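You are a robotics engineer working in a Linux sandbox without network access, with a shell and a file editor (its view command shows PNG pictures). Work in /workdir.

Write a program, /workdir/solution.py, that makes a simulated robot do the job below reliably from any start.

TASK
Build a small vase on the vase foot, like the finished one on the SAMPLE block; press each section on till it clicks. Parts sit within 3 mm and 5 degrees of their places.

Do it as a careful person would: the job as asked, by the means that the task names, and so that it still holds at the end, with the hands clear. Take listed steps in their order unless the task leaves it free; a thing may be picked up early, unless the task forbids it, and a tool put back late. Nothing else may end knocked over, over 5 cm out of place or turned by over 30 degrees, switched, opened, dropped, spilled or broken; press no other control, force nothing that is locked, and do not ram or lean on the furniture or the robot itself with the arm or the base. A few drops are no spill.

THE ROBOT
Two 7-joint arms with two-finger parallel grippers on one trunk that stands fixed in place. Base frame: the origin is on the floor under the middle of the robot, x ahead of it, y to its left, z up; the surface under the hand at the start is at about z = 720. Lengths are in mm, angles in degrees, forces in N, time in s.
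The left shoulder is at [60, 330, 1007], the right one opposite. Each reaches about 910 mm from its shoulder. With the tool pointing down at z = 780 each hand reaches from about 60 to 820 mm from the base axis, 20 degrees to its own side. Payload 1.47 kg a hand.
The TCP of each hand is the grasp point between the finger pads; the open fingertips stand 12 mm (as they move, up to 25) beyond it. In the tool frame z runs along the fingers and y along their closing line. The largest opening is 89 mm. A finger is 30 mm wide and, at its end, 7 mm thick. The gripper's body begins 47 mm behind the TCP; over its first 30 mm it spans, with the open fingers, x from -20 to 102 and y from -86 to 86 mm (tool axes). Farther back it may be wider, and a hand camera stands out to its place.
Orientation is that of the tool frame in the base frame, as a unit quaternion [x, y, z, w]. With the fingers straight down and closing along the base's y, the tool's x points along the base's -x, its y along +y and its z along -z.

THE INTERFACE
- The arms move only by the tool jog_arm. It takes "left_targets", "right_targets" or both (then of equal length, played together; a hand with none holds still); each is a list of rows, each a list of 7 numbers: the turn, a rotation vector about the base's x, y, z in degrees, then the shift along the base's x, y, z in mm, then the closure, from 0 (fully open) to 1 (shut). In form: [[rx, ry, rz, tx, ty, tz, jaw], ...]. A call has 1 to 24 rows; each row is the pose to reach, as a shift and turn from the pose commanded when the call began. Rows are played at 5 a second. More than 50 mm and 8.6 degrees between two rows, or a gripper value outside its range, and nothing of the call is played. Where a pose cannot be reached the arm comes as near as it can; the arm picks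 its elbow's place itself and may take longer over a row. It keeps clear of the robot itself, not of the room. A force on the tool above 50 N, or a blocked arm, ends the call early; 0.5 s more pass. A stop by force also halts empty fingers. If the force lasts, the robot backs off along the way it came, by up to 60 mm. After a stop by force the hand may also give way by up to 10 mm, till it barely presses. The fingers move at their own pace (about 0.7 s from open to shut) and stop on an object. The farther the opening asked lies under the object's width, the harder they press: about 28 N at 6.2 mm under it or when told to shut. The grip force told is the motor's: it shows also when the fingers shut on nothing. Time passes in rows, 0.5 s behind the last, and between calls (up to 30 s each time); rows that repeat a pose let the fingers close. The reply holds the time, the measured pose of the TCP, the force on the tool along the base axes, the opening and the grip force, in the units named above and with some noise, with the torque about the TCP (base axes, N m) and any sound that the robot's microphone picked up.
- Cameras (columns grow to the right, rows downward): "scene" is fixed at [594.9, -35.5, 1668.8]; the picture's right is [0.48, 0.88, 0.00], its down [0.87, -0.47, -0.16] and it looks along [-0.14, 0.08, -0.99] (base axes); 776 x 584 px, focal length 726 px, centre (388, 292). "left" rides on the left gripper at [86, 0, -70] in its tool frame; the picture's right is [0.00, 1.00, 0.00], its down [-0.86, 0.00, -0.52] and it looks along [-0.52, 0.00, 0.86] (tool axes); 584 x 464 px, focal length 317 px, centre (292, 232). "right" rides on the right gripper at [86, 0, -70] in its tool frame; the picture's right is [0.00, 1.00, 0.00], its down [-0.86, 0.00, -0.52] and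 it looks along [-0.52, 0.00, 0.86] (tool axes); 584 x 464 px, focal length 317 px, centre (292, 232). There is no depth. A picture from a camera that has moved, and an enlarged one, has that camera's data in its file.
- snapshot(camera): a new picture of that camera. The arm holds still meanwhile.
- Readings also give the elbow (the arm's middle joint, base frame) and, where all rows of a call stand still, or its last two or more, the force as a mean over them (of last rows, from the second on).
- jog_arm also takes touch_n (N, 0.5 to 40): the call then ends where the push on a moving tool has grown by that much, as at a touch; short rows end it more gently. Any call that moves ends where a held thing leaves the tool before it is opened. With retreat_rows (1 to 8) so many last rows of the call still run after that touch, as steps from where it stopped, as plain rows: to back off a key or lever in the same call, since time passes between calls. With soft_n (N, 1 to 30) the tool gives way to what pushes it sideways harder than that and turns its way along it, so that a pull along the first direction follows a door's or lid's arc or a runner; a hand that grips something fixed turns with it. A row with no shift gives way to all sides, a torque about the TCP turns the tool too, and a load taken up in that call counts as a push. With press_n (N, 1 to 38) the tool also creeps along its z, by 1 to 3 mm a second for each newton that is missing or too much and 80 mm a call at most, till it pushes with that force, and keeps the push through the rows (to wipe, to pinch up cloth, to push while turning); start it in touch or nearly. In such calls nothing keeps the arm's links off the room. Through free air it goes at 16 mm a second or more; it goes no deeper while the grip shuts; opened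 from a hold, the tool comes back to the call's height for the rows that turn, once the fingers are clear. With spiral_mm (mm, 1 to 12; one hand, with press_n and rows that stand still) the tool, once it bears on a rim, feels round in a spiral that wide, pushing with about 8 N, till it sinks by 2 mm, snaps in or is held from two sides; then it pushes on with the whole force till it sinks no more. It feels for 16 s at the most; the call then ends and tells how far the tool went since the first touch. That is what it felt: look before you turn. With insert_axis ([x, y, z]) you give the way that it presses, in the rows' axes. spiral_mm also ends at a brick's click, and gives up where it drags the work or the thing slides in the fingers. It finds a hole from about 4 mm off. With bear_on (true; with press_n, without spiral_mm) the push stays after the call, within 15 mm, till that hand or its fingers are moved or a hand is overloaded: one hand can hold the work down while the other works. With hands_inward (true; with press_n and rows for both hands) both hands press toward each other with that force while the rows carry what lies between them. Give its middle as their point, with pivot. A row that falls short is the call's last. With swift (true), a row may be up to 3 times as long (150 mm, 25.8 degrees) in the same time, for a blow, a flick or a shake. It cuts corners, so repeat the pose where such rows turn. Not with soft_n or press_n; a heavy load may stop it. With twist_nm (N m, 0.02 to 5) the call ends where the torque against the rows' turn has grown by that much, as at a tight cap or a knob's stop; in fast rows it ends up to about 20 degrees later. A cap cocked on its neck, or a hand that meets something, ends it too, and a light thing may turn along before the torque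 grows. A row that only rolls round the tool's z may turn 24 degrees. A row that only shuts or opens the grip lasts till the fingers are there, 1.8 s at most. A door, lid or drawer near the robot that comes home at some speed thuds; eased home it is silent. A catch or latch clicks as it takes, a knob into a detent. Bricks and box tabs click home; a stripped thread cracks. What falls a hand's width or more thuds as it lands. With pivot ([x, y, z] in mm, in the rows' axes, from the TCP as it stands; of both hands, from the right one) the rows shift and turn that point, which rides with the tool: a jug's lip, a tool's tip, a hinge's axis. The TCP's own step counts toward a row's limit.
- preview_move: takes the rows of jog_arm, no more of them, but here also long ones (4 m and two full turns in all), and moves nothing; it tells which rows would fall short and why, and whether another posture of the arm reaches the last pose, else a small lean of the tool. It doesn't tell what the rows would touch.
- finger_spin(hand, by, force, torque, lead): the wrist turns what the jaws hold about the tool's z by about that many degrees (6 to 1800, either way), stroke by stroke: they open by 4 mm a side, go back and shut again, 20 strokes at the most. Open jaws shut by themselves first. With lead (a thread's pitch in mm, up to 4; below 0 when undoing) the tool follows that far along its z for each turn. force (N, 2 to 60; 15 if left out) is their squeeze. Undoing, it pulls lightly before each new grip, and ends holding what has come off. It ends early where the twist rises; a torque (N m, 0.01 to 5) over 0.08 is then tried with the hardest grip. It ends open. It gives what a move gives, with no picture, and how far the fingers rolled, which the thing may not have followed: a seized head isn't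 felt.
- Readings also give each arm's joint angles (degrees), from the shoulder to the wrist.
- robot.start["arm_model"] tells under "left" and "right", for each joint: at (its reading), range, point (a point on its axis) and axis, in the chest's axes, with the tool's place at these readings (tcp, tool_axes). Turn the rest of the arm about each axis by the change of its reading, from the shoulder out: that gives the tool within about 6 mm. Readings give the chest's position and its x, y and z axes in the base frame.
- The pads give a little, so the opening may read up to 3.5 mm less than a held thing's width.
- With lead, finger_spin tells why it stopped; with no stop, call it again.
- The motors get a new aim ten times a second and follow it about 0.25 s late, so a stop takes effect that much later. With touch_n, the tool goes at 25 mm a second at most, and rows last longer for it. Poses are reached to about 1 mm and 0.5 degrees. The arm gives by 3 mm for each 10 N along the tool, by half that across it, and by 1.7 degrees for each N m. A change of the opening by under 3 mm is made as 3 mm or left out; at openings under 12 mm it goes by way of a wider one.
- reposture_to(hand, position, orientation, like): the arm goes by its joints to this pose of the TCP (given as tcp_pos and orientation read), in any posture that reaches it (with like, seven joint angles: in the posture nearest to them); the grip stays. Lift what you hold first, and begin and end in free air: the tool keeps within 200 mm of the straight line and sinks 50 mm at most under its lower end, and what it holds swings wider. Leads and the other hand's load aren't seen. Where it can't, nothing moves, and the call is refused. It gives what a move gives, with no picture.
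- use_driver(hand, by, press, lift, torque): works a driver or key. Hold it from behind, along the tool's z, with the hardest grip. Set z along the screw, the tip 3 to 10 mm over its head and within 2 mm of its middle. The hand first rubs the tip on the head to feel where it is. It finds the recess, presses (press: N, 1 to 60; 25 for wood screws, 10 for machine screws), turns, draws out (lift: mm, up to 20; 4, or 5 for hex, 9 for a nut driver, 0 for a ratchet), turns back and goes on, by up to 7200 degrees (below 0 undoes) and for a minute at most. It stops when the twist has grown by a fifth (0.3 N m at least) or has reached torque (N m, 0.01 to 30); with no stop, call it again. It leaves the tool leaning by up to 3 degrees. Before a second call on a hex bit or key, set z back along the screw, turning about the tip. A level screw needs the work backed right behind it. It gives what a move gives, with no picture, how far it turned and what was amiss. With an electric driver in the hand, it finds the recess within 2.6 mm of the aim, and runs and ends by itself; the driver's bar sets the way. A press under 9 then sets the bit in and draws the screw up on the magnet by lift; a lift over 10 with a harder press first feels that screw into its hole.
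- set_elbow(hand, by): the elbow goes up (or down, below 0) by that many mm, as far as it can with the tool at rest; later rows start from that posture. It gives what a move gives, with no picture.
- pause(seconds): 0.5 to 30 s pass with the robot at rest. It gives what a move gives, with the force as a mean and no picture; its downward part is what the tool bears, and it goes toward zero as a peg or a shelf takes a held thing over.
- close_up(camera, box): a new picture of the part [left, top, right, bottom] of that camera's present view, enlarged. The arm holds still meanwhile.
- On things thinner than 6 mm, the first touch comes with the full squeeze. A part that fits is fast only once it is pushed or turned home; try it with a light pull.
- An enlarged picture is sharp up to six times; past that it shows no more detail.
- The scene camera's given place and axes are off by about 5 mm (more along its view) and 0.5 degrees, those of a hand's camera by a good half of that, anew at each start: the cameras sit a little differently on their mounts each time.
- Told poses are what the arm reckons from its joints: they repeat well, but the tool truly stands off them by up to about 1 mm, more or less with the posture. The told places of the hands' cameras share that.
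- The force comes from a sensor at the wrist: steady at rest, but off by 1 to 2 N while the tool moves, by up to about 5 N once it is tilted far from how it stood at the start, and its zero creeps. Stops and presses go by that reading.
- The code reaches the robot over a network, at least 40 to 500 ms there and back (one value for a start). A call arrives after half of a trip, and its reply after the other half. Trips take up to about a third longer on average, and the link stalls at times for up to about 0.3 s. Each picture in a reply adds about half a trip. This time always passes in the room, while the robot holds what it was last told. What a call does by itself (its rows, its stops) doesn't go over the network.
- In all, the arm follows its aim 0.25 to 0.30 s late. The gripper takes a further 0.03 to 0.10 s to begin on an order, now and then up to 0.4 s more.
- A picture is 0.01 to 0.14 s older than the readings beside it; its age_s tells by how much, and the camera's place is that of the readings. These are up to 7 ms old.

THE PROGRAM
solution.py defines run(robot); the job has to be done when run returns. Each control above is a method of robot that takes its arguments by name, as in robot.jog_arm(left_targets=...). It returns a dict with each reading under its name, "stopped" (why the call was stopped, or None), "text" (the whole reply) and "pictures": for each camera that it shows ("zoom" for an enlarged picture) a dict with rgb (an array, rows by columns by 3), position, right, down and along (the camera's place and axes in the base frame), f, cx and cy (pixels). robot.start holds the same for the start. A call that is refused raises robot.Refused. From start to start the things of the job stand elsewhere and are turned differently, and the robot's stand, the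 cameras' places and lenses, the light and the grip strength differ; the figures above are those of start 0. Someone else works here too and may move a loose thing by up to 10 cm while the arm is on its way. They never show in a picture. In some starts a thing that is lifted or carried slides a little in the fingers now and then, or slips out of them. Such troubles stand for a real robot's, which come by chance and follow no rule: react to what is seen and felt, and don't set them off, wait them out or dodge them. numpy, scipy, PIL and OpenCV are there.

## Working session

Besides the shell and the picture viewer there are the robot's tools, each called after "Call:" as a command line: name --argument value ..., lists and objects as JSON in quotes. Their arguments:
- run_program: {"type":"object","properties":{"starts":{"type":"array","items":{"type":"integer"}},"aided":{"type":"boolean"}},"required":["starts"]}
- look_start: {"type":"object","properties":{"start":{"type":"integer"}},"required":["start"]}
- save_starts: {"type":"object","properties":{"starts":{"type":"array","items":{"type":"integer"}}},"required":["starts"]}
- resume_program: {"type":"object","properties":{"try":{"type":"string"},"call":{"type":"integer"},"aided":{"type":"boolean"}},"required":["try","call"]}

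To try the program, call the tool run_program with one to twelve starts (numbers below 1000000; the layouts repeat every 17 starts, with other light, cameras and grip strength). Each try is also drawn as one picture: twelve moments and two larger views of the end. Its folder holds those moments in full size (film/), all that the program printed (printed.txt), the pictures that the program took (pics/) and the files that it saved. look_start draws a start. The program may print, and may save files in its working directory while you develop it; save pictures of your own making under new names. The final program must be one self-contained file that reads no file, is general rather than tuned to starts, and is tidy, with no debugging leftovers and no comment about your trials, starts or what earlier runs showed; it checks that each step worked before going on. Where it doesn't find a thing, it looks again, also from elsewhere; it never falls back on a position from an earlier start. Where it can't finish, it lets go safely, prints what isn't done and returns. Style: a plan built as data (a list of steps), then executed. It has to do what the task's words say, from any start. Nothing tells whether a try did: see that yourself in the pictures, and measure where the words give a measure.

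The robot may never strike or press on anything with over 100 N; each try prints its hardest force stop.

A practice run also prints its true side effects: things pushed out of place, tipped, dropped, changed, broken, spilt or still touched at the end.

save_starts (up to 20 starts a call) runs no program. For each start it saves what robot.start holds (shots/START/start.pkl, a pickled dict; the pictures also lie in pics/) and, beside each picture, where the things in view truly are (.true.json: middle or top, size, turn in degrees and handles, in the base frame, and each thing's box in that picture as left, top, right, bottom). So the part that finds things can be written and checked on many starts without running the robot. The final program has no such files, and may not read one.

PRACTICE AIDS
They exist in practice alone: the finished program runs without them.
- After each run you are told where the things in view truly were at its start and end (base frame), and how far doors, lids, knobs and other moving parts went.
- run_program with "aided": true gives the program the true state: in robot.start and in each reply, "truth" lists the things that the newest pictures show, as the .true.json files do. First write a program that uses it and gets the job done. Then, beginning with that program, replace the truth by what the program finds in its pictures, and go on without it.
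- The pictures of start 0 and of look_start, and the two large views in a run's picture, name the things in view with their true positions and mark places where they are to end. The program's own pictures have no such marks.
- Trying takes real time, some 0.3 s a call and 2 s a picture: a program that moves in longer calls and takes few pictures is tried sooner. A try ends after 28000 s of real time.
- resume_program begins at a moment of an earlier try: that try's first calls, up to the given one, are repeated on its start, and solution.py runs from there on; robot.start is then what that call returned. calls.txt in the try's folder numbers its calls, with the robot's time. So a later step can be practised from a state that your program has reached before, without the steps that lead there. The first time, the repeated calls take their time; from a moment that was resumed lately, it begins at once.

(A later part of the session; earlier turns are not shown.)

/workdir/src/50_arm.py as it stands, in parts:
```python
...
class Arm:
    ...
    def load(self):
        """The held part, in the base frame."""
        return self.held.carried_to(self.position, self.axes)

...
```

```bash
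cd /workdir; grep -n "" runs/020_start39/printed.txt | sed -n '/neck cone 0/,/press home the neck collar/p' | grep -v "found \|survey\|stack \|  press" | cut -c1-170
```

```text
117:[244s c144] ===== put on the neck cone 0
125:[252s c155] choose 0.0 ('left', ([716.52, 320.59, 778.04,  -0.82,   0.  ])) inf None
126:[267s c157] sight neck cone [714.96 322.84 719.14] [-1.56  2.24 -0.86] 0.5 [] #26
127:[268s c159] sight neck cone [715.4  322.56 718.08] [ 0.26 -0.27 -1.92] 0.54 [] #27
128:[268s c159] both [714.93 322.55 757.99] [ 0.07 -0.09 -0.04] [0. 0. 1.] 0.35 0.53
129:[273s c162] down [ 0.27 -0.15 -0.13] [ 0.3  0.1 -0.3] None
130:[275s c163] grip 23.5 15.14 [ 0.37 -0.15  0.17] [ 0.6 -0.4  0.2] 28.1
131:put on the neck cone: the fingers did not close on the neck cone
132:[275s c163] ===== put on the neck cone 1
140:[284s c175] choose 0.55 ('left', ([715.36, 322.63, 778.04, -90.64,   0.  ])) inf None
141:[301s c178] sight neck cone [716.73 323.71 718.91] [ 1.37  1.08 -1.09] 0.5 [] #28
142:[302s c180] sight neck cone [713.61 326.85 720.12] [-3.13  3.36  0.12] 0.01 [] #29
143:put on the neck cone: the neck cone is not where it seemed to be
144:[302s c180] ===== put on the neck cone 2
152:[310s c191] choose 0.0 ('left', ([661.39, 307.19, 778.04,  -2.17,   0.  ])) inf None
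153:[327s c193] sight neck cone [661.32 306.59 719.11] [-0.08 -0.61 -0.89] 0.5 [] #30
154:[329s c195] sight neck cone [660.73 306.89 718.27] [-0.85  0.3  -1.73] 0.54 [] #31
155:[329s c195] both [661.18 306.9  759.53] [-0.02  0.18  0.01] [0. 0. 1.] 0.41 0.53
156:[333s c197] down [-0.08  0.1  -0.17] [ 0.3 -0.4 -0.1] None
157:[334s c198] grip 14.9 15.14 [ 0.12 -0.1   1.43] [ 1.2 -0.6  2.3] 27.7
158:[336s c199] yaw -40.54 [524.9  -67.7  896.32 -40.54   0.35]
159:[340s c201] load [-0.7  -0.12  1.17] [-0.01 -0.01  0.  ] 0.3 [(0.55)] 14.9 #32
160:[340s c202] sight shoulder ring [524.86 -67.69 718.77] [ 0.01 -0.13 -1.23] 0.52 [] #33
161:[344s c204] load [-0.1   0.06  0.  ] [ 0. -0.  0.] 0.49 [(0.49)] 14.9 #34
162:[344s c205] sight shoulder ring [524.39 -68.09 717.3 ] [-0.61 -0.34 -2.7 ] 0.31 [] #35
163:[344s c205] both [524.85 -68.06 823.11] [ 0.02 -0.54 -0.2 ] [0.   0.01 1.  ] 0.29 0.36
164:[346s c206] over [-0.17  0.28  0.57] [ 0.1 -0.2 -0.6] [ 10.7  39.1  40.7  84.7 -26.3  66.7  15.4]
165:[351s c207] entered 7.33 [-0.27  0.78 -9.83] [0.2 0.  1.3] True None
166:[351s c207] ===== press home the neck cone 0
172:    !! c212 jog_arm snap None
174:[361s c213] eased [ 0.  -0.3 -1.7] [0.5 0.2 0.8]
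175:[364s c215] ===== put on the neck collar 0
182:[370s c224] choose 4.08 ('left', ([598.26,  26.84, 765.76, -74.24,  12.  ])) inf None
183:[386s c227] sight neck collar [598.38  29.61 717.4 ] [ 0.73  0.65 -2.6 ] 0.52 [0.41 0.28] #36
184:[388s c229] sight neck collar [597.79  29.62 717.52] [-0.68  0.17 -2.48] 0.54 [] #37
185:[388s c229] both [597.84  29.46 743.39] [-0.3  -0.07  0.01] [0. 0. 1.] 0.21 0.54
186:[392s c231] down [0.36 0.36 0.1 ] [0.5 0.  0.3] None
187:[393s c232] grip 13.7 14.48 [0.56 0.36 0.9 ] [ 1.2 -0.4  2.4] 27.8
188:[395s c233] yaw -40.53 [526.68 -69.08 916.26 -40.53  11.87]
189:[398s c235] load [-0.01 -0.4   0.  ] [-0.01  0.   -0.  ] 0.36 [(0.55)] 13.7 #38
190:[398s c236] sight neck cone [525.49 -68.77 717.54] [ 0.32 -1.01 -2.46] 0.32 [] #39
191:[400s c238] load [-0.04  0.01  0.11] [-0. -0. -0.] 0.55 [(0.54)] 13.7 #40
192:[400s c239] sight neck cone [525.47 -68.93 716.85] [-0.17 -0.11 -3.15] 0.26 [] #41
193:[400s c239] both [525.53 -69.18 854.63] [ 0.04 -0.49 -0.15] [-0.  0.  1.] 0.12 0.07
194:[402s c240] over [-0.01  0.05 -0.48] [ 0.5  0.  -0.1] [ 42.7  23.4  -2.4 100.1   1.2  45.2  -0.6]
195:[405s c241] entered -0.42 [-0.01 -0.25 -2.08] [0.3 0.2 0.7] True None
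196:[407s c242] entered -0.42 [ 0.29 -0.45 -2.08] [0.1 0.1 1. ] True None
197:[410s c245] load [-0.1   0.07 -0.07] [ 0.01 -0.    0.  ] 0.54 [(0.55)] 13.7 #42
198:[410s c246] sight neck cone [525.32 -68.79 717.69] [-0.33  0.03 -2.31] 0.32 [] #43
199:[413s c248] load [-0.1   0.    0.08] [-0. -0. -0.] 0.54 [(0.54)] 13.7 #44
200:[413s c249] sight neck cone [525.21 -69.07 716.67] [-0.24 -0.21 -3.33] 0.26 [] #45
201:[413s c249] both [525.25 -69.22 854.68] [-0.1  -0.36 -0.06] [0. 0. 1.] 0.14 0.08
202:[415s c250] over [ 0.36 -0.28  0.01] [ 0.8 -0.1 -0.3] [ 42.2  23.1  -1.6 100.7   0.5  44.4  -0.1]
203:[418s c251] entered -0.4 [ 0.26 -0.18 -2.09] [0.1 0.3 0.9] True None
204:[420s c252] entered -0.4 [ 0.46 -0.28 -2.09] [-0.1  0.1  1. ] True None
205:[423s c255] load [ 0.01  0.02 -0.1 ] [ 0. -0.  0.] 0.55 [(0.55)] 13.7 #46
206:[423s c256] sight neck cone [525.57 -68.87 717.28] [ 0.13 -0.01 -2.72] 0.32 [] #47
207:[426s c258] load [0.01 0.01 0.03] [-0. -0. -0.] 0.54 [(0.53)] 13.7 #48
208:[426s c259] sight neck cone [525.5  -68.72 716.98] [-0.21  0.19 -3.02] 0.26 [] #49
209:[426s c259] both [525.6  -69.02 854.84] [-0.01 -0.18 -0.04] [0. 0. 1.] 0.15 0.07
210:[428s c260] over [ 0.6  -0.6   0.31] [ 0.9 -0.1 -0.1] [ 41.4  23.1  -0.9 100.5   0.4  44.6   0.2]
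211:[431s c261] entered -0.32 [ 0.5  -0.4  -2.19] [-0.5  0.   0.7] True None
212:[433s c262] entered -0.22 [ 0.7  -0.5  -2.29] [0.  0.  0.7] True None
213:[436s c265] load [-0.19  0.02 -0.08] [ 0.01 -0.    0.  ] 0.54 [(0.55)] 13.7 #50
214:[436s c266] sight neck cone [525.51 -68.99 717.39] [-0.21 -0.08 -2.61] 0.32 [] #51
215:[439s c268] load [0.09 0.07 0.1 ] [-0. -0. -0.] 0.53 [(0.53)] 13.7 #52
216:[439s c269] sight neck cone [525.46 -69.22 716.88] [-0.17 -0.16 -3.12] 0.26 [] #53
217:[439s c269] both [525.52 -69.45 854.56] [-0.02 -0.48 -0.12] [0. 0. 1.] 0.13 0.07
218:[441s c270] over [-0.36  0.47 -0.05] [ 0.4  0.  -0.1] [ 40.8  22.5  -0.1 101.9   0.1  43.1   0.3]
219:[444s c271] entered -0.64 [-0.26  0.27 -1.85] [ 0.1 -0.2  0.7] True None
220:[446s c272] entered -0.64 [-0.26  0.27 -1.85] [ 0.6 -0.2  0.8] True None
221:[450s c275] load [-0.04 -0.01 -0.1 ] [ 0. -0.  0.] 0.55 [(0.55)] 13.7 #54
222:[450s c276] sight neck cone [525.73 -68.8  717.58] [ 0.1   0.26 -2.42] 0.32 [] #55
223:[452s c278] load [-0.02  0.05  0.09] [-0. -0. -0.] 0.54 [(0.54)] 13.7 #56
224:[452s c279] sight neck cone [525.51 -69.36 717.08] [-0.32 -0.49 -2.92] 0.26 [] #57
225:[452s c279] both [525.61 -69.44 854.76] [-0.11 -0.67 -0.14] [0. 0. 1.] 0.12 0.07
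226:[454s c280] over [-0.13  0.58 -0.76] [ 0.9  0.1 -0.3] [ 40.3  22.6   0.4 101.9  -0.5  43.1   0.5]
227:[457s c281] entered -0.53 [ 0.07  0.38 -1.96] [-0.2  0.1  0.8] True None
228:[459s c282] entered -0.53 [ 0.27  0.18 -1.96] [-0.4  0.   0.9] True None
229:[462s c285] load [-0.05  0.02 -0.08] [ 0.01 -0.    0.  ] 0.55 [(0.55)] 13.7 #58
230:[462s c286] sight neck cone [525.42 -69.11 717.17] [-0.41 -0.24 -2.83] 0.32 [] #59
231:[465s c288] load [-0.04  0.    0.06] [-0. -0. -0.] 0.54 [(0.54)] 13.7 #60
232:[465s c289] sight neck cone [525.58 -69.41 716.71] [ 0.04 -0.23 -3.29] 0.25 [] #61
233:put on the neck collar: the vase is not where it seemed to be
234:[465s c289] ===== put on the neck collar 1
235:[465s c289] recover 13.7 [527.4 -70.3 916.2] [526.21 -69.12 869.38]
236:[468s c290] set down 3.12 [602.21 182.78 766.95  44.68  13.  ]
237:[483s c293] put [ 0.19  0.32 -2.45] [0.7 0.5 2.2] None
244:[493s c305] choose 1.72 ('left', ([601.72, 182.61, 762.98, -15.22,   0.  ])) inf None
245:[507s c307] sight neck collar [600.78 182.83 718.69] [-0.94  0.22 -1.31] 0.54 [0.48 0.26] #62
246:[509s c309] sight neck collar [600.63 182.85 718.12] [-0.41  0.06 -1.88] 0.53 [] #63
247:[509s c309] both [600.72 182.83 743.8 ] [ 0.01 -0.01 -0.01] [0. 0. 1.] 0.53 0.53
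248:[513s c311] down [ 0.08  0.47 -0.03] [1.1 0.  0.4] None
249:[514s c312] grip 13.7 14.48 [ 0.18 -0.13  1.57] [ 1.1 -0.6  2.8] 27.8
250:[516s c313] yaw -40.54 [525.59 -68.18 914.15 -40.54   0.2 ]
251:[520s c315] load [-0.53 -0.18  0.49] [-0.02 -0.01  0.  ] 0.22 [(0.54)] 13.7 #64
252:[520s c316] sight neck cone [525.33 -69.19 718.37] [-0.07 -1.11 -1.63] 0.26 [] #65
253:[522s c318] load [-0.    0.02  0.03] [-0. -0.  0.] 0.52 [(0.52)] 13.7 #66
254:[522s c319] sight neck cone [525.31 -68.59 717.51] [-0.31  0.83 -2.49] 0.26 [] #67
255:[522s c319] both [525.34 -68.04 855.59] [0.23 0.32 0.02] [-0.    0.01  1.  ] 0.3 0.29
256:[525s c320] over [ 0.47  0.02 -0.04] [ 1.  -0.2  0. ] [  5.5  42.2  50.   82.2 -32.4  71.5  18.4]
257:[528s c321] entered 0.44 [ 0.67 -0.08 -2.94] [-0.1  0.3  0.6] True None
258:[530s c322] entered 0.54 [ 0.77 -0.28 -3.04] [-0.1  0.3  1. ] True None
259:[533s c325] load [-0.26 -0.15  0.04] [ 0.01  0.   -0.  ] 0.54 [(0.55)] 13.7 #68
260:[533s c326] sight neck cone [525.41 -68.88 719.59] [-0.21  0.54 -0.41] 0.29 [] #69
261:[536s c328] load [ 0.04  0.08 -0.06] [-0. -0.  0.] 0.54 [(0.54)] 13.7 #70
262:[536s c329] sight neck cone [525.42 -68.39 717.54] [-0.07  0.54 -2.46] 0.25 [] #71
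263:[536s c329] both [525.44 -67.75 855.6 ] [ 0.44  0.4  -0.06] [-0.01  0.01  1.  ] 0.17 0.31
264:[538s c330] over [-0.84 -0.44 -0.24] [ 1.1 -0.1  0. ] [  5.8  40.7  48.8  83.9 -31.7  69.7  18.3]
265:[543s c331] entered 6.94 [-0.54 -0.04 -9.44] [-0.6  0.5  1. ] True None
266:[543s c331] ===== press home the neck collar 0
```

```bash
cd /workdir; grep -h "mount" runs/020_start*/printed.txt | cut -c1-200; sed -n 1,60p runs/020_start39/printed.txt | grep "sight\|mount\|both" | cut -c1-160; python3 -c "
from PIL import Image
import numpy as np
fs=['033','035','039','041','065','067']
ims=[np.array(Image.open(f'runs/020_start39/fit{f}.jpg').convert('RGB')) for f in fs]
Image.fromarray(np.vstack([np.hstack(ims[i:i+3]) for i in range(0,6,3)])).save('v/a.png')"
```

```text
[51s c30] mount [-1.13  2.56 -2.45  0.04 -0.12 -0.33] [ 444.29 -188.98  720.21] [0.06 0.21 0.1  0.07 0.32 0.13 0.29]
[49s c31] mount [ 0.96  3.17  3.64  0.09  0.1  -0.21] [289.84 115.5  719.77] [0.29 0.04 0.37 0.2  0.43 0.03 0.1 ]
[254s c164] mount [-0.3  -0.75  1.89  0.24 -0.06  0.01] [412.52  36.27 793.  ] [0.28 0.26 0.09 0.07 0.38 0.18 0.29]
[48s c31] mount [-2.63 -0.54 -2.42 -0.03 -0.12 -0.11] [ 440.41 -168.78  719.98] [0.25 0.15 0.03 0.12 0.11 0.09 0.06]
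[351s c233] mount [-0.53 -0.48  0.8   0.01  0.17 -0.2 ] [486.   -61.02 849.94] [0.09 0.03 0.07 0.12 0.08 0.07 0.03]
[56s c32] mount [-0.14  1.3  -2.94 -0.22  0.04 -0.08] [433.62 188.02 719.65] [0.21 0.15 0.21 0.08 0.18 0.2  0.18]
[174s c101] mount [-0.9  -0.91  0.98 -0.28 -0.3  -0.13] [434.04 188.69 720.07] [0.38 0.23 0.36 0.07 0.67 0.4  0.41]
[58s c32] mount [-0.58 -2.16  2.85 -0.25  0.18  0.23] [560.8    9.99 720.47] [0.21 0.15 0.19 0.41 0.26 0.17 0.26 0.24]
[56s c32] mount [-2.67  1.97 -3.45  1.04  0.3   0.06] [428.9  -19.81 719.26] [0.33 0.74 1.22 1.07 0.16 0.56 0.39]
[53s c30] mount [ 1.8   2.08  3.11 -0.19 -0.13 -0.13] [ 464.55 -168.65  720.43] [0.22 0.28 0.19 0.4  0.57 0.37 0.22]
[58s c30] mount [ 1.66 -1.91  0.24  0.58  0.18  0.06] [483.02 -31.7  720.2 ] [0.85 0.17 0.38 0.23 0.08 0.24 0.17]
[240s c133] mount [1.41 1.56 0.04 0.27 0.11 0.1 ] [ 596.24 -209.39  719.9 ] [0.42 0.11 0.14 0.31 0.05 0.11 0.26]
[36s c20] sight lower belly cup [424.86 -18.57 715.88] [-3.31 -0.84 -4.12] 0.54 [] #1
[41s c22] sight lower belly cup [430.3  -16.87 720.14] [4.1  2.88 0.14] 0.28 [] #2
[43s c24] sight lower belly cup [426.31 -18.2  719.74] [ 0.12  1.54 -0.26] 0.27 [] #3
[46s c26] sight lower belly cup [427.77 -17.59 720.77] [1.57 2.15 0.77] 0.33 [] #4
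[51s c28] sight lower belly cup [427.26 -21.53 718.45] [ 1.06 -1.78 -1.55] 0.31 [] #5
[54s c30] sight lower belly cup [429.41 -21.23 718.7 ] [ 3.21 -1.49 -1.3 ] 0.32 [] #6
[56s c32] sight lower belly cup [427.35 -23.84 715.71] [ 1.15 -4.09 -4.29] 0.56 [] #7
[56s c32] mount [-2.67  1.97 -3.45  1.04  0.3   0.06] [428.9  -19.81 719.26] [0.33 0.74 1.22 1.07 0.16 0.56 0.39]
[86s c48] sight lower belly cup [428.82 -18.24 718.22] [-0.09  1.57 -1.78] 0.55 [] #8
[88s c50] sight lower belly cup [428.36 -17.84 716.95] [-0.58  0.74 -3.05] 0.53 [] #9
[88s c50] both [428.52 -18.31 748.7 ] [-0.13 -0.1  -0.04] [0. 0. 1.] 0.48 0.5
[97s c57] sight vase foot [523.88 -65.17 718.09] [ 0.19  1.5  -1.91] 0.47 [] #11
[99s c60] sight vase foot [523.41 -65.33 717.3 ] [-0.74  0.04 -2.7 ] 0.41 [] #13
[99s c60] both [523.63 -65.5  751.65] [-0.17 -0.27 -0.02] [0. 0. 1.] 0.36 0.41
```

View /workdir/v/a.png

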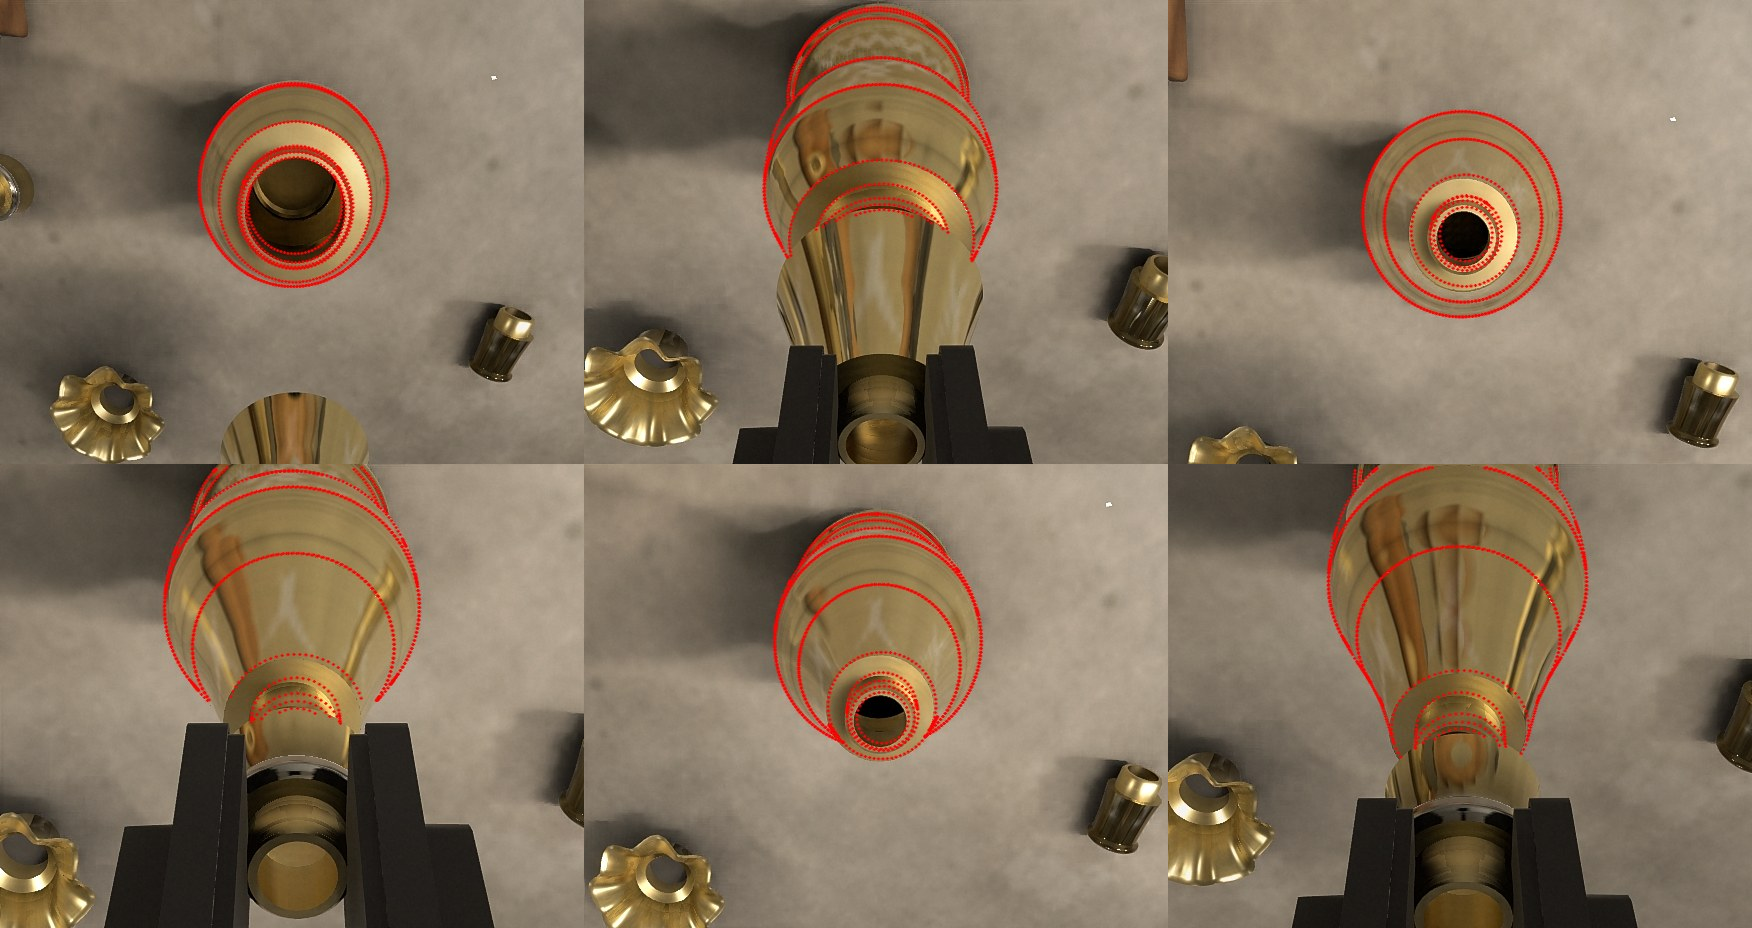

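```bash
cd /workdir; grep -n "" runs/020_start38/printed.txt | sed -n '/throat tube 0/,$p' | grep -v "found \|survey\|stack " | cut -c1-150 | sed -n '8,200p'
```

```text
39:[109s c56] load [ 0.23 -0.09 -0.22] [-0. -0. -0.] 0.55 [(0.57)] 48.8 #11
40:[109s c57] sight vase foot [756.64 -32.15 720.51] [-0.12 -1.02  0.51] 0.42 [] #12
41:[112s c59] load [-0.16  0.62  0.82] [ 0.   -0.02  0.  ] 0.26 [(0.56)] 48.0 #13
42:[112s c60] sight vase foot [756.43 -31.85 720.18] [-0.22  0.33  0.18] 0.49 [] #14
43:[112s c60] both [756.53 -31.81 754.24] [-0.08  0.26 -0.01] [0. 0. 1.] 0.37 0.49
44:[115s c61] over [ 0.23 -0.38  0.2 ] [-0.1 -0.3 -0.6] [ 31.7  56.9 -13.7  65.3  16.5  39.5  -8.3]
45:[120s c62] entered 6.2 [ 0.23 -0.08 -8.7 ] [0.  0.1 1.6] True None
46:[120s c62] ===== press home the lower belly cup 0
47:[120s c62]   press [0. 0. 0.] [0.  0.1 1.6] None 48.0
48:[122s c63]   press [ 0.1  0.  -0.2] [-1.4 -0.8  4.6] None 48.0
49:[123s c64]   press [ 0.8  0.2 -0.7] [-2.5 -1.5  7.5] None 48.0
50:[125s c65]   press [ 1.1  0.4 -0.9] [-2.9 -1.7 11.2] None 48.0
51:[126s c66]   press [ 1.   0.5 -1. ] [-2.  -1.8 12.8] None 48.0
52:[128s c67]   press [ 1.   0.4 -1.1] [-1.8 -1.2 14.5] None 48.0
53:[130s c68]   press [ 1.   0.3 -1.2] [-1.2 -0.5 16.3] None 48.0
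54:[132s c69]   press [ 0.9  0.3 -1.2] [-1.  -1.  17.8] None 48.0
55:    !! c70 jog_arm snap None
56:[133s c70]   press [ 0.7 -0.1 -2.7] [-0.7 -1.1 18.2] snap 48.0
57:[136s c71] eased [-0.2 -0.2 -2.9] [ 0.6 -0.2  1.3]
58:[139s c73] ===== put on the belly ring 0
68:[149s c85] choose 2.38 ('right', ([679.07,  87.68, 771.24,  34.01,  20.  ])) inf None
69:[169s c88] sight belly ring [677.79  86.97 720.96] [0.44 0.45 0.96] 0.55 [] #15
70:[172s c90] sight belly ring [677.6   86.79 721.09] [-0.12 -0.08  1.09] 0.54 [] #16
71:[172s c90] both [677.7   86.84 753.06] [-0.06 -0.08  0.04] [0. 0. 1.] 0.54 0.54
72:[178s c93] down [ 0.18 -0.    0.3 ] [-0.1 -0.1  0.3] None
73:[180s c94] grip 46.4 47.3 [ 0.18 -0.2   0.4 ] [ 0.  -0.3  0.2] 27.6
74:[181s c95] yaw 23.21 [757.78 -30.83 840.64  23.21  19.99]
75:[184s c97] load [-0.58  0.01  0.3 ] [ 0.01 -0.    0.  ] 0.5 [(0.52)] 46.4 #17
76:[184s c98] sight lower belly cup [755.92 -31.52 721.4 ] [0.07 0.16 1.4 ] 0.5 [] #18
77:[187s c100] load [-0.06  0.01  0.04] [0. 0. 0.] 0.51 [(0.52)] 46.4 #19
78:[187s c101] sight lower belly cup [755.77 -31.43 720.5 ] [-0.17  0.15  0.5 ] 0.58 [] #20
79:[187s c101] both [755.96 -31.35 777.93] [ 0.01  0.14 -0.02] [0. 0. 1.] 0.47 0.56
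80:[190s c102] over [-0.02  0.01  0.06] [-0.1 -0.1 -0.4] [-136.7  -59.   145.4   64.4   39.2   45.9  -18.1]
81:[195s c103] entered 6.74 [-0.02 -0.29 -9.24] [-0.2  0.1  0.8] True None
82:[195s c103] ===== press home the belly ring 0
83:[195s c103]   press [0. 0. 0.] [-0.2  0.1  0.8] None 46.4
84:[197s c104]   press [ 0.1  0.  -0.1] [-1.6 -0.5  4.2] None 46.4
85:[199s c105]   press [ 0.5  0.2 -0.1] [-3.9 -1.4  8.7] None 46.4
86:[200s c106]   press [ 0.7  0.4 -0.3] [-4.7 -1.4 11.4] None 46.4
87:[202s c107]   press [ 0.6  0.4 -0.4] [-3.1 -1.3 12.8] None 46.4
88:[204s c108]   press [ 0.8  0.5 -0.5] [-3.3 -1.4 14.6] None 46.4
89:[205s c109]   press [ 1.2  0.7 -0.8] [-2.3 -0.7 16. ] None 46.4
90:[207s c110]   press [ 1.1  0.6 -0.9] [-1.2 -0.4 17.7] None 46.4
91:    !! c111 jog_arm snap None
92:[209s c111]   press [ 0.3  0.  -2.7] [-2.  -0.6 18.9] snap 46.4
93:[211s c112] eased [ 0.3  0.2 -2.7] [0.4 0.2 1.1]
94:[215s c114] ===== put on the shoulder ring 0
103:[226s c125] choose 3.23 ('right', ([ 483.87, -201.25,  772.95,  -57.92,   20.  ])) inf None
104:[239s c127] sight shoulder ring [ 481.7  -199.48  720.08] [-1.37  0.5   0.08] 0.55 [] #21
105:[241s c129] sight shoulder ring [ 481.94 -199.47  720.78] [0.25 0.02 0.78] 0.56 [] #22
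106:[241s c129] both [ 481.87 -199.36  752.32] [0.07 0.05 0.  ] [0. 0. 1.] 0.54 0.56
107:[246s c131] down [0.43 0.04 0.48] [-0.1  0.3  0. ] None
108:[247s c132] grip 28.3 29.94 [0.43 0.04 0.68] [0.3 0.3 0.6] 27.5
109:[249s c133] yaw 23.22 [757.95 -30.52 866.48  23.22  19.98]
110:[253s c135] load [ 0.29 -0.13 -0.5 ] [0. 0. 0.] 0.5 [(0.52)] 28.3 #23
111:[253s c136] sight belly ring [756.46 -31.64 721.05] [ 0.04 -0.38  1.05] 0.5 [] #24
112:[256s c138] load [ 0.21 -0.01 -0.09] [-0. -0. -0.] 0.51 [(0.51)] 28.3 #25
113:[256s c139] sight belly ring [756.51 -31.27 720.86] [0.05 0.41 0.86] 0.56 [] #26
114:[256s c139] both [756.42 -31.35 801.59] [-0.05  0.29 -0.03] [-0.   -0.01  1.  ] 0.43 0.52
115:[259s c140] over [ 0.68  0.   -0.19] [-0.3 -0.2 -0.5] [-140.1  -55.6  151.2   63.4   30.7   47.2  -13.7]
116:[264s c141] entered 5.79 [ 0.38  0.2  -8.29] [0.1 0.3 1.2] True None
117:[264s c141] ===== press home the shoulder ring 0
118:[264s c141]   press [0. 0. 0.] [0.1 0.3 1.2] None 28.3
119:[265s c142]   press [ 0.1  0.1 -0.1] [-1.5 -0.4  4.4] None 28.3
120:[267s c143]   press [ 0.2  0.  -0.2] [-1.6  0.   8.3] None 28.3
121:[269s c144]   press [ 0.4  0.  -0.2] [-3.2 -0.7 11.4] None 28.3
122:[270s c145]   press [ 0.5  0.1 -0.2] [-3.1 -1.3 13.4] None 28.3
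123:[272s c146]   press [ 0.6  0.  -0.4] [-3.6 -1.2 16. ] None 28.3
124:[274s c147]   press [ 1.1  0.2 -0.9] [-3.5 -1.  17.5] None 28.3
125:[275s c148]   press [ 1.1  0.3 -0.9] [-2.4 -0.9 18.1] None 28.3
126:    !! c149 jog_arm snap None
127:[277s c149]   press [ 0.2  0.1 -2.6] [-3.  -1.1 19.1] snap 28.8
128:[279s c150] eased [ 0.1  0.  -2.6] [1.7 0.7 0.9]
129:[283s c152] ===== put on the neck cone 0
137:[294s c162] choose 2.63 ('right', ([559.59,  10.45, 782.6 , -25.82,  28.  ])) inf None
138:[307s c164] sight neck cone [560.24  10.34 720.42] [-0.37  0.38  0.42] 0.57 [] #27
139:[309s c166] sight neck cone [559.96  10.66 720.56] [-0.23  0.33  0.56] 0.56 [] #28
140:[309s c166] both [560.16  10.58 761.98] [-0.06  0.13  0.03] [0. 0. 1.] 0.51 0.57
141:[313s c168] down [0.05 0.23 0.42] [-0.4 -0.1 -0.1] None
142:[315s c169] grip 14.4 15.14 [-0.05  0.13  0.32] [-0.2 -0.1 -0.1] 27.9
143:[317s c170] yaw 8.21 [755.98 -31.28 899.77   8.21  28.38]
144:[320s c172] load [-0.25 -0.02  0.41] [ 0. -0.  0.] 0.41 [(0.5)] 14.4 #29
145:[320s c173] sight shoulder ring [757.19 -30.77 720.21] [0.   0.34 0.21] 0.52 [] #30
146:[323s c175] load [-0.04  0.01  0.07] [-0.  0. -0.] 0.49 [(0.49)] 14.4 #31
147:[323s c176] sight shoulder ring [756.97 -30.88 721.09] [-0.24 -0.07  1.09] 0.49 [] #32
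148:[323s c176] both [756.89 -30.95 825.66] [-0.19 -0.17  0.05] [-0. -0.  1.] 0.46 0.54
149:[326s c177] over [-0.79 -0.38  0.17] [-0.2 -0.1 -0.6] [-120.9  -58.9  124.7   73.3   51.7   43.1   -7.3]
150:[331s c178] entered 6.33 [-0.09 -0.18 -8.83] [ 0.2 -0.2  1.3] True None
151:[331s c178] ===== press home the neck cone 0
152:[331s c178]   press [0. 0. 0.] [ 0.2 -0.2  1.3] None 14.4
153:[332s c179]   press [ 0.3  0.1 -0.1] [-0.6 -0.4  4.2] None 14.4
154:[334s c180]   press [ 0.3  0.2 -0.2] [-0.4 -0.6  8. ] None 14.4
155:[336s c181]   press [ 0.6  0.5 -0.3] [-1.3 -0.8 11.1] None 14.4
156:[338s c182]   press [ 0.4  0.5 -0.4] [-1.1 -0.6 12.8] None 14.4
157:[339s c183]   press [ 0.7  0.6 -0.6] [-1.4 -0.6 15.7] None 14.4
158:[341s c184]   press [ 0.7  0.4 -0.7] [-0.7  0.  17.5] None 14.4
159:    !! c185 jog_arm snap None
160:[342s c185]   press [ 0.2  0.  -1.4] [-2.  -0.3 19. ] snap 14.4
161:[345s c186] eased [ 0.1  0.1 -1.4] [0.8 0.5 1. ]
162:[349s c188] ===== put on the neck collar 0
169:[356s c196] choose 4.5 ('right', ([ 467.86, -331.47,  767.54,  -60.34,   28.  ])) inf None
170:[366s c198] sight neck collar [ 467.09 -332.19  720.42] [-1.33  0.25  0.42] 0.53 [0.41 0.28] #33
171:[368s c200] sight neck collar [ 467.23 -332.08  720.59] [0.2  0.11 0.59] 0.51 [] #34
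172:[368s c200] both [ 467.24 -332.09  746.2 ] [0.07 0.05 0.  ] [0. 0. 1.] 0.49 0.51
173:[372s c202] down [-0.29  0.42 -0.19] [ 0.1 -0.2 -0.3] None
174:[374s c203] grip 13.7 14.48 [-0.09  0.42  0.21] [ 0.1 -0.2 -0.4] 27.8
175:[376s c204] yaw 8.21 [755.89 -31.1  917.35   8.21  27.93]
176:[383s c207] load [ 0.65 -0.3  -0.56] [0.01 0.01 0.01] 0.37 [(0.5)] 13.7 #35
177:[383s c208] sight neck cone [757.41 -30.76 719.67] [ 0.    0.19 -0.33] 0.41 [] #36
178:[386s c210] load [ 0.3  -0.1  -0.22] [0. 0. 0.] 0.48 [(0.49)] 13.7 #37
179:[386s c211] sight neck cone [757.36 -30.9  721.25] [-0.06 -0.11  1.25] 0.37 [] #38
180:[386s c211] both [757.   -31.07 857.53] [-0.28 -0.27  0.07] [-0. -0.  1.] 0.25 0.28
181:[389s c212] over [-0.3  -0.34  0.39] [ 0.  -0.2 -0.6] [-130.9  -48.6  144.2   75.2   27.2   36.7    3.2]
182:[393s c213] entered 4.51 [ 0.5  -0.24 -7.01] [-0.2  0.2  1.3] True None
183:[393s c213] ===== press home the neck collar 0
184:[393s c213]   press [0. 0. 0.] [-0.2  0.2  1.3] None 13.7
185:[395s c214]   press [ 0.2  0.2 -0.1] [-0.9 -0.2  4.1] None 13.7
186:[397s c215]   press [-0.1  0.  -0.2] [-0.6 -0.1  7.5] None 13.7
187:[398s c216]   press [ 0.5  0.4 -0.2] [-2.1 -0.8 10.3] None 13.7
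188:[400s c217]   press [ 0.7  0.3 -0.3] [-2.3 -0.5 13.8] None 13.7
189:[402s c218]   press [ 1.2  0.4 -0.5] [-2.2 -0.5 15.5] None 13.7
190:[403s c219]   press [ 0.9  0.2 -0.7] [-1.3 -0.1 17.4] None 13.7
191:    !! c220 jog_arm snap None
192:[405s c220]   press [ 0.4  0.4 -2. ] [-2.6 -0.4 18.2] snap 13.7
193:[407s c221] eased [-0.3  0.4 -1.9] [0.7 0.4 0.8]
194:[411s c223] ===== put on the neck bead 0
200:[418s c230] choose 3.88 ('right', ([637.65, -72.73, 767.73, -36.08,  28.  ])) inf None
201:[428s c232] sight neck bead [638.24 -72.97 720.2 ] [-0.31  0.41  0.2 ] 0.56 [0.22] #39
202:[430s c234] sight neck bead [638.19 -73.22 720.49] [-0.05 -0.23  0.49] 0.51 [] #40
203:[430s c234] both [638.11 -73.16 745.93] [-0.07 -0.09  0.  ] [0. 0. 1.] 0.51 0.51
204:[436s c237] down [ 0.18 -0.19 -0.6 ] [-0.2  0.  -0.5] None
205:[437s c238] grip 12.8 13.6 [ 0.28 -0.19 -0.6 ] [-0.1 -0.1 -0.5] 27.6
206:[439s c239] yaw 23.2 [757.01 -31.2  934.42  23.2   28.11]
207:[443s c241] load [ 0.68 -0.21 -0.89] [0. 0. 0.] 0.41 [(0.43)] 12.8 #41
208:[443s c242] sight neck collar [757.53 -30.99 719.71] [-0.18 -0.1  -0.29] 0.43 [] #42
209:[447s c244] load [-0.01  0.03  0.  ] [-0. -0. -0.] 0.39 [(0.39), (0.39)] 12.8 #43
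210:[447s c245] sight neck collar [757.54 -30.93 721.66] [-0.01  0.11  1.66] 0.29 [] #44
211:[447s c245] both [757.13 -31.17 875.36] [-0.27 -0.13  0.08] [-0. -0.  1.] 0.39 0.35
212:[450s c246] over [ 0.1  -0.12  0.62] [-0.4  0.1 -0.4] [-131.9  -47.7  142.5   73.8   39.5   40.7  -20.5]
213:[455s c247] entered 4.77 [ 0.5   0.08 -7.28] [ 0.2 -0.2  1. ] True None
214:[455s c247] ===== press home the neck bead 0
215:[455s c247]   press [0. 0. 0.] [ 0.2 -0.2  1. ] None 12.8
216:[456s c248]   press [0.2 0.1 0. ] [-0.5 -0.5  3.8] None 12.8
217:[458s c249]   press [ 0.2  0.2 -0.1] [-0.2 -0.6  7.4] None 12.8
218:[460s c250]   press [ 0.3  0.3 -0.2] [-0.6 -0.7 10.2] None 12.8
219:[462s c251]   press [ 0.4  0.1 -0.3] [-1.  -0.6 14.2] None 12.8
220:[463s c252]   press [ 0.7  0.1 -0.4] [-1.1 -0.4 15.8] None 12.8
221:    !! c253 jog_arm snap None
222:[465s c253]   press [ 0.5  0.4 -1.5] [-1.4 -0.9 16.9] snap 12.8
223:[467s c254] eased [-0.2  0.2 -1.4] [ 1.5 -0.1  0.5]
224:[471s c256] ===== put on the throat tube 0
229:[482s c263] choose 5.61 ('left', ([ 519.4 , -150.69,  747.22, -161.33,    0.56])) 3.97 ('right', 'ends', ([ 542.2 , -142.98,  746.7 ,  108.67,    
230:[494s c266] sight throat tube [ 556.3  -137.66  730.5 ] [-0.42  0.41 -0.08] 0.52 [] #45
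231:[496s c268] sight throat tube [ 556.47 -137.27  730.88] [0.17 0.38 0.3 ] 0.5 [] #46
232:[496s c268] both [ 527.21 -147.34  731.84] [0.13 0.02 0.02] [-0.95 -0.31  0.05] 0.44 0.53
233:[502s c271] down [ 0.45  0.07 -0.12] [-0.1 -0.2 -0.4] None
234:[504s c272] grip 30.8 30.65 [ 0.35 -0.03 -0.12] [-0.1 -0.2 -0.3] 27.9
235:[506s c273] set down 3.49 [ 527.64 -100.4   746.59  -48.85    0.  ]
236:[520s c277] put [-0.34 -0.2  -0.49] [-0.2 -0.4 -0.1] stopped in row 15 (right hand): the force on the tool changed by as much as was asked; the co
241:[531s c285] choose inf None 4.93 ('right', 'ends', ([522.73, -96.64, 749.48, -48.16, -12.  ]))
242:[541s c287] sight throat tube [ 515.2  -110.91  731.02] [ 0.4  -0.16  0.44] 0.49 [] #47
243:[544s c289] sight throat tube [ 515.39 -111.77  730.91] [ 0.29 -0.95  0.33] 0.46 [] #48
244:[544s c289] both [538.14 -90.74 731.64] [-0.1  -0.15 -0.04] [0.75 0.65 0.05] 0.35 0.49
245:[549s c291] down [ 0.27 -0.23  0.16] [ 0.1 -0.3 -0.1] None
246:[551s c292] grip 30.8 30.65 [ 0.37 -0.13  0.96] [-0.3 -0.2  1.3] 28.5
247:[553s c293] set down 3.49 [495.38 -61.44 749.16 -44.19   0.  ]
248:[562s c296] put [-0.68  0.44 -0.06] [-0.1 -0.2  0. ] stopped in row 14 (right hand): the force on the tool changed by as much as was asked; the co
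253:[572s c304] choose -1.19 ('right', ([527.69, -61.38, 747.22,  41.62,   0.56])) inf None
254:[582s c306] sight throat tube [498.17 -86.77 730.33] [-0.08  0.77 -0.25] 0.43 [] #49
255:[584s c308] sight throat tube [498.09 -87.16 731.35] [-0.16 -0.44  0.77] 0.36 [] #50
256:[584s c308] both [521.85 -66.41 733.22] [ 0.03 -0.08  0.03] [0.75 0.66 0.06] 0.41 0.51
257:[589s c310] down [0.32 0.07 0.07] [-0.3 -0.2 -0.4] None
258:[591s c311] grip 15.6 16.3 [0.32 0.07 0.17] [-0.4 -0.3 -0.5] 28.2
259:[593s c312] yaw -36.8 [745.27 -21.56 946.25 -36.8   87.11]
260:[598s c314] load [-0.54 -0.19  0.92] [0. 0. 0.] 0.17 [(0.56)] 15.6 #51
261:[598s c315] sight neck bead [758.1  -30.74 720.11] [0.33 0.16 0.11] 0.44 [] #52
262:[601s c317] load [-0.17 -0.05  0.51] [-0.    0.   -0.01] 0.53 [(0.55)] 15.6 #53
263:[601s c318] sight neck bead [757.64 -30.93 719.4 ] [-0.49 -0.18 -0.6 ] 0.32 [] #54
264:[601s c318] both [757.05 -30.44 894.14] [-0.03  0.07 -0.03] [-0.  0.  1.] 0.46 0.4
265:[604s c319] over [-0.09 -0.42 -0.12] [-0.4 -0.3 -0.6] [ 54.9  60.2 -24.1  65.9 -75.9  67.7 122.8]
266:[610s c320] entered 7.59 [  0.21  -0.22 -10.22] [-0.5 -0.1  3.2] False None
267:put on the throat tube: the throat tube did not come to rest on the vase
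268:[610s c320] ===== put on the throat tube 1
269:[610s c320] recover 15.6 [743.8 -20.9 928.4] [757.63 -30.68 886.55]
270:[612s c321] set down 2.63 [523.42 -53.3  747.56  30.87  -3.  ]
271:[624s c324] put [-0.42  0.6   0.64] [-0.4 -0.2  0.1] stopped in row 14 (right hand): the force on the tool changed by as much as was asked; the co
276:[634s c332] choose 2.32 ('right', ([519.76, -54.3 , 747.22,  31.42,   0.56])) inf None
277:[644s c334] sight throat tube [486.26 -74.07 731.03] [0.12 0.76 0.45] 0.42 [] #55
278:[647s c336] sight throat tube [486.1  -74.35 730.99] [-0.03 -0.18  0.41] 0.37 [] #56
279:[647s c336] both [512.85 -58.46 732.28] [ 0.02 -0.04 -0.  ] [0.86 0.51 0.05] 0.49 0.5
280:[652s c338] down [-0.11 -0.61 -0.42] [-0.5 -0.3 -0.2] None
281:[654s c339] grip 15.1 16.3 [-0.21 -0.61 -0.32] [-0.5 -0.3 -0.2] 28.2
282:[656s c340] yaw -36.8 [745.62 -21.75 945.32 -36.8   87.58]
```

```bash
cd /workdir; grep -B4 "is not where" runs/020_start40/printed.txt runs/020_start37/printed.txt runs/020_start34/printed.txt -h| cut -c1-200; grep -A14 "put on the neck bead 1" runs/020_start40/printed.txt | cut -c1-250
```

```text
[94s c52] grip 48.0 50.0 [ 0.16 -0.12  0.59] [ 0.1 -0.2  0.1] 27.5
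[96s c53] yaw -54.64 [354.15 -84.42 812.52 -54.64  -0.05]
[99s c55] load [-0.47  0.1  -0.09] [0. 0. 0.] 0.36 [(0.54)] 48.0 #10
[99s c56] sight vase foot [346.41 -97.37 721.75] [ -7.61 -13.09   1.75] 0.03 [] #11
put on the lower belly cup: the vase is not where it seemed to be
--
[472s c258] load [-1.22  0.14  0.02] [ 0.02 -0.    0.01] 0.28 [(0.52)] 12.8 #44
[472s c259] sight neck collar [ 404.43 -162.81  719.37] [ 0.22 -0.1  -0.63] 0.43 [] #45
[475s c261] load [0.15 0.29 0.04] [-0.01 -0.01 -0.  ] 0.51 [(0.51)] 12.8 #46
[475s c262] sight neck collar [ 404.13 -162.57  720.03] [-0.27  0.28  0.03] 0.25 [] #47
put on the neck bead: the vase is not where it seemed to be
--
[620s c351] survey {'fluted mouth': (([300., 387., 734.]), (0.0))} [336.21 202.24 720.  ]
[620s c351] choose 2.18 ('left', ([301.26, 387.51, 754.71,  13.41, -12.  ])) inf None
[626s c353] sight fluted mouth [299.99 386.58 719.05] [ 0.32 -0.54 -0.95] 0.56 [] #61
[628s c355] sight fluted mouth [303.62 387.8  719.3 ] [ 3.03  0.83 -0.7 ] 0.03 [] #62
put on the fluted mouth: the fluted mouth is not where it seemed to be
--
[62s c43]    found throat tube 1.07 89.44
[62s c43] survey {'fluted mouth': (([530.,  89., 734.]), (0.0)), 'shoulder ring': (([ 444., -189.,  736.]), (0.0)), 'neck bead': (([566., 181., 733.]), (0.0)), 'lower belly cup': (([ 339., -127.,  736
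[62s c43] choose 0.62 ('left', ([ 339.22, -126.81,  766.13,  -58.57,    0.  ])) inf None
[81s c46] sight lower belly cup [ 338.17 -109.55  720.64] [-1.05 17.25  0.64] 0.01 [] #8
put on the lower belly cup: the lower belly cup is not where it seemed to be
[475s c262] ===== put on the neck bead 1
[475s c262] recover 12.8 [ 405.6 -163.2  933.4] [ 404.63 -161.92  887.  ]
[478s c263] set down 2.88 [585.93 -19.64 766.46  11.22  13.  ]
[493s c266] put [-0.03  0.44 -0.06] [ 0.1 -0.2  0.4] stopped in row 16 (left hand): the force on the tool changed by as much as was asked; the commanded pose now lies on the row's line, as far along as the tool got
[505s c272]    stack 0.72
[505s c275]    found fluted mouth 1.49 0.0
[505s c275]    found neck bead 1.34 0.0
[505s c275]    found throat tube 0.94 89.44
[505s c275] survey {'fluted mouth': (([740., -40., 733.]), (0.0)), 'throat tube': (([ 374., -207.,  731.]), (89.0)), 'neck bead': (([584., -20., 733.]), (0.0))} [ 404.35 -162.67  720.  ]
[505s c275] choose 1.68 ('left', ([583.67, -20.31, 763.17, -33.78,   0.  ])) inf None
[515s c277] sight neck bead [584.11 -19.62 719.51] [ 0.43  0.69 -0.49] 0.54 [0.26] #48
[517s c279] sight neck bead [584.16 -19.79 719.87] [ 0.   -0.09 -0.13] 0.59 [] #49
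[517s c279] both [584.07 -19.72 745.47] [-0.03 -0.04  0.  ] [0. 0. 1.] 0.53 0.59
[521s c281] down [0.23 0.32 0.32] [ 0.2 -0.1  0.2] None
[523s c282] grip 13.1 13.6 [0.43 0.42 0.62] [0.1 0.  0.8] 28.7
```

```bash
cd /workdir; sed -n '/press home the fluted mouth 0/,$p' runs/020_start38/printed.txt | grep -v "found \|survey\|stack " | cut -c1-110; for s in 35 36 37 41; do sed -n '/press home the fluted mouth 0/,$p' runs/020_start$s/printed.txt | grep "touch\|  press" | cut -c1-80 | sed -n '1p;$p'; done; tail -12 runs/020_start38/calls.txt | cut -c1-200
```

```text
[750s c390] ===== press home the fluted mouth 0
[756s c394] sight fluted mouth [757.97 -30.23 722.47] [-0.25  0.88  2.47] 0.35 [] #71
[759s c396] sight fluted mouth [757.98 -30.92 720.73] [-0.02 -0.66  0.73] 0.4 [] #72
[759s c396] both [758.04 -30.93 936.09] [ 0.01 -0.21 -0.  ] [ 0. -0.  1.] 0.23 0.6
[766s c399] touch [ 0.54  0.39 -0.24] [-0.2 -0.3  1.1] True
[766s c399]   press [0. 0. 0.] [-0.2 -0.3  1.1] None 41.2
[768s c400]   press [-0.1  0.  -0.3] [-0.1 -0.4  4.6] None 41.2
[770s c401]   press [ 0.5  0.2 -0.4] [-0.7 -0.8  7.4] None 41.5
[772s c402]   press [ 0.5  0.2 -0.3] [-0.4 -0.8 10.3] None 42.0
[773s c403]   press [ 0.6  0.2 -0.5] [-0.5 -1.1 13.1] None 42.0
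[776s c404]   press [-0.1 -1.9 -7.9] [ 0.4 -2.3  8.6] None 42.4
[778s c405]   press [  0.1  -0.3 -10.1] [ 0.3 -1.9  9.6] None 39.6
[780s c406] eased [ 0.2 -1.7 -6. ] [-0.3 -1.5  4.8]
press home the fluted mouth: the fluted mouth did not click
[782s c407] ===== press home the fluted mouth 1
[799s c414] sight fluted mouth [756.28 -29.81 722.24] [-0.51  0.41  2.24] 0.37 [] #73
[802s c416] sight fluted mouth [756.42 -30.64 722.09] [ 0.09 -0.8   2.09] 0.4 [] #74
[802s c416] both [756.31 -30.63 936.76] [ 0.01 -0.33 -0.01] [-0.  0.  1.] 0.23 0.6
[810s c419] touch [ 0.77 -0.51 -0.72] [-0.2 -0.4  1.3] True
[810s c419]   press [0. 0. 0.] [-0.2 -0.4  1.3] None 41.2
[811s c420]   press [ 0.3  0.3 -0.2] [-0.6 -0.3  4.8] None 41.2
[813s c421]   press [ 0.1  0.2 -0.4] [-0.6 -0.5  7.7] None 41.2
[815s c422]   press [-0.2  0.4 -0.5] [-0.3 -0.8 10.3] None 41.5
[817s c423]   press [ 0.9 -2.2 -3.9] [-0.3 -3.1 10.9] None 42.0
[819s c424]   press [-0.1  0.3 -9. ] [ 0.4 -2.3  9.6] None 42.8
[822s c425] eased [ 0.2 -0.5 -4.1] [-0.3 -1.9  5.7]
press home the fluted mouth: the fluted mouth did not click
[824s c426] ===== press home the fluted mouth 2
[841s c433] sight fluted mouth [755.82 -29.21 721.79] [-0.36  0.18  1.79] 0.35 [] #75
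[843s c435] sight fluted mouth [755.93 -29.42 721.28] [ 0.07 -0.17  1.28] 0.41 [] #76
[843s c435] both [755.93 -29.36 936.34] [ 0.04 -0.08 -0.01] [0. 0. 1.] 0.58 0.61
[851s c438] touch [-0.35 -0.28 -0.4 ] [-0.2 -0.2  1. ] True
[851s c438]   press [0. 0. 0.] [-0.2 -0.2  1. ] None 40.8
[853s c439]   press [ 0.4  0.1 -0.2] [-0.4 -0.2  4.7] None 40.8
[854s c440]   press [ 0.   0.  -0.4] [-0.2 -0.3  7.3] None 40.8
[856s c441]   press [ 0.5  0.  -0.6] [-0.7 -0.4 10.1] None 40.8
[858s c442]   press [ 0.8  0.  -0.8] [-1.1 -0.7 13.9] None 41.2
[859s c443]   press [ 0.8  0.2 -1. ] [-0.8 -1.2 15.7] None 41.5
    !! c444 jog_arm snap None
[861s c444]   press [ 0.6 -0.6 -1.9] [-0.8 -1.  17. ] snap 41.5
[863s c445] eased [ 0.  -0.1 -1.3] [ 0.1 -0.3  2.5]
[866s c446] ===== take the hands clear 0
The vase is built; every section clicked.
[933s c495] touch [ 0.07 -0.33  0.95] [0.1 0.1 0.7] True
[941s c500]   press [ 0.8 -0.5 -1.8] [-0.8  1.  19.8] snap 39.1
[535s c344] touch [ 0.06 -0.51  0.92] [-0.2  0.   0.6] True
[541s c348]   press [ 1.2  0.1 -2.2] [-0.9  1.5 16.6] snap 39.1
[676s c386] touch [-0.05  0.1   0.95] [-0.2  0.1  0.9] True
[683s c390]   press [ 0.7 -0.9 -1.1] [-3.2 -0.7 18.9] snap 38.9
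[716s c351] touch [-0.03 -0.31  0.88] [-0.1 -0.2  1. ] True
[724s c356]   press [-2.3 -2.9 -4.2] [-2.1 -2.1 11.8] snap 38.1
436 845.2 s jog_arm
437 846.5 s jog_arm
438 850.9 s jog_arm
439 852.6 s jog_arm
440 854.3 s jog_arm
441 856.0 s jog_arm
442 857.6 s jog_arm
443 859.4 s jog_arm
444 861.1 s jog_arm
445 863.3 s jog_arm
446 865.5 s jog_arm
447 871.7 s jog_arm
```

```bash
cd /workdir; python3 -c "
import json,glob
f=sorted(glob.glob('shots/3/pics/*scene*.true.json'))[0]
d=json.load(open(f)); d=d if isinstance(d,list) else list(d.values())[0]
for t in d:
    if t['name'] in ('throat tube','neck bead'): print(t)
print([t['name'] for t in d])"; cat runs/020_start39/pics/023_zoom.json | head -c 700; ls runs/020_start39/pics | head -50 | grep png | tr '\n' ' '; cat dev/x5.py; nproc
```

```text
000_left.png 000_right.png 000_scene.png 007_scene.png 008_zoom.png 009_zoom.png 010_zoom.png 011_zoom.png 012_zoom.png 013_zoom.png 014_zoom.png 015_zoom.png 016_zoom.png 017_zoom.png 018_zoom.png 024_zoom.png 027_zoom.png 029_zoom.png 032_zoom.png 034_zoom.png 037_zoom.png 040_zoom.png 043_scene.png 044_zoom.png 045_zoom.png 
def _run(robot):
    b = Builder(robot); b.park_both(); b.bench.survey(b.bench.scene)
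    arm = b.arms['left']
    for pose in ([500, 150, 1000, -20, 0], [700, 100, 1020, -20, 28]):
        b.travel(arm, np.array(pose, float)); p0 = arm.position; cmd = np.zeros(3)
        print('pose', pose, arm.pose)
        def go(shift, step=20., **o):
            cmd[:] += shift; arm.nudge(np.array(shift, float), step, **o); print('  ', np.array(shift, float), 'err', arm.position - p0 - cmd, 'pos', arm.position - p0)
        for s in [(0, 0, 0)] * 2 + [(0, 0, -2)] * 4 + [(.4, 0, 0)] * 4 + [(0, 0, -2)] * 3 + [(-.4, 0, 0)] * 4 + [(0, 0, -2)] * 2 + [(0, .4, 0)] * 4 + [(0, 0, -2)] * 2 + [(0, -.4, 0)] * 4 + [(0, 0, -2)] * 2 + [(0, 0, 12), (0, 0, -5), (.5, 0, -2.5), (0, 0, -2), (0, .5, -2.5), (0, 0, -2), (-.5, -.5, -2.5), (0, 0, -2)]:
            go(s)
        print('slow')
        for k in range(5): go((0, 0, -2.2), 0.55, touch_n=3.5)
2Traceback (most recent call last):
  File "<string>", line 5, in <module>
    for t in d:
             ^
TypeError: 'float' object is not iterable
cat: runs/020_start39/pics/023_zoom.json: No such file or directory
```

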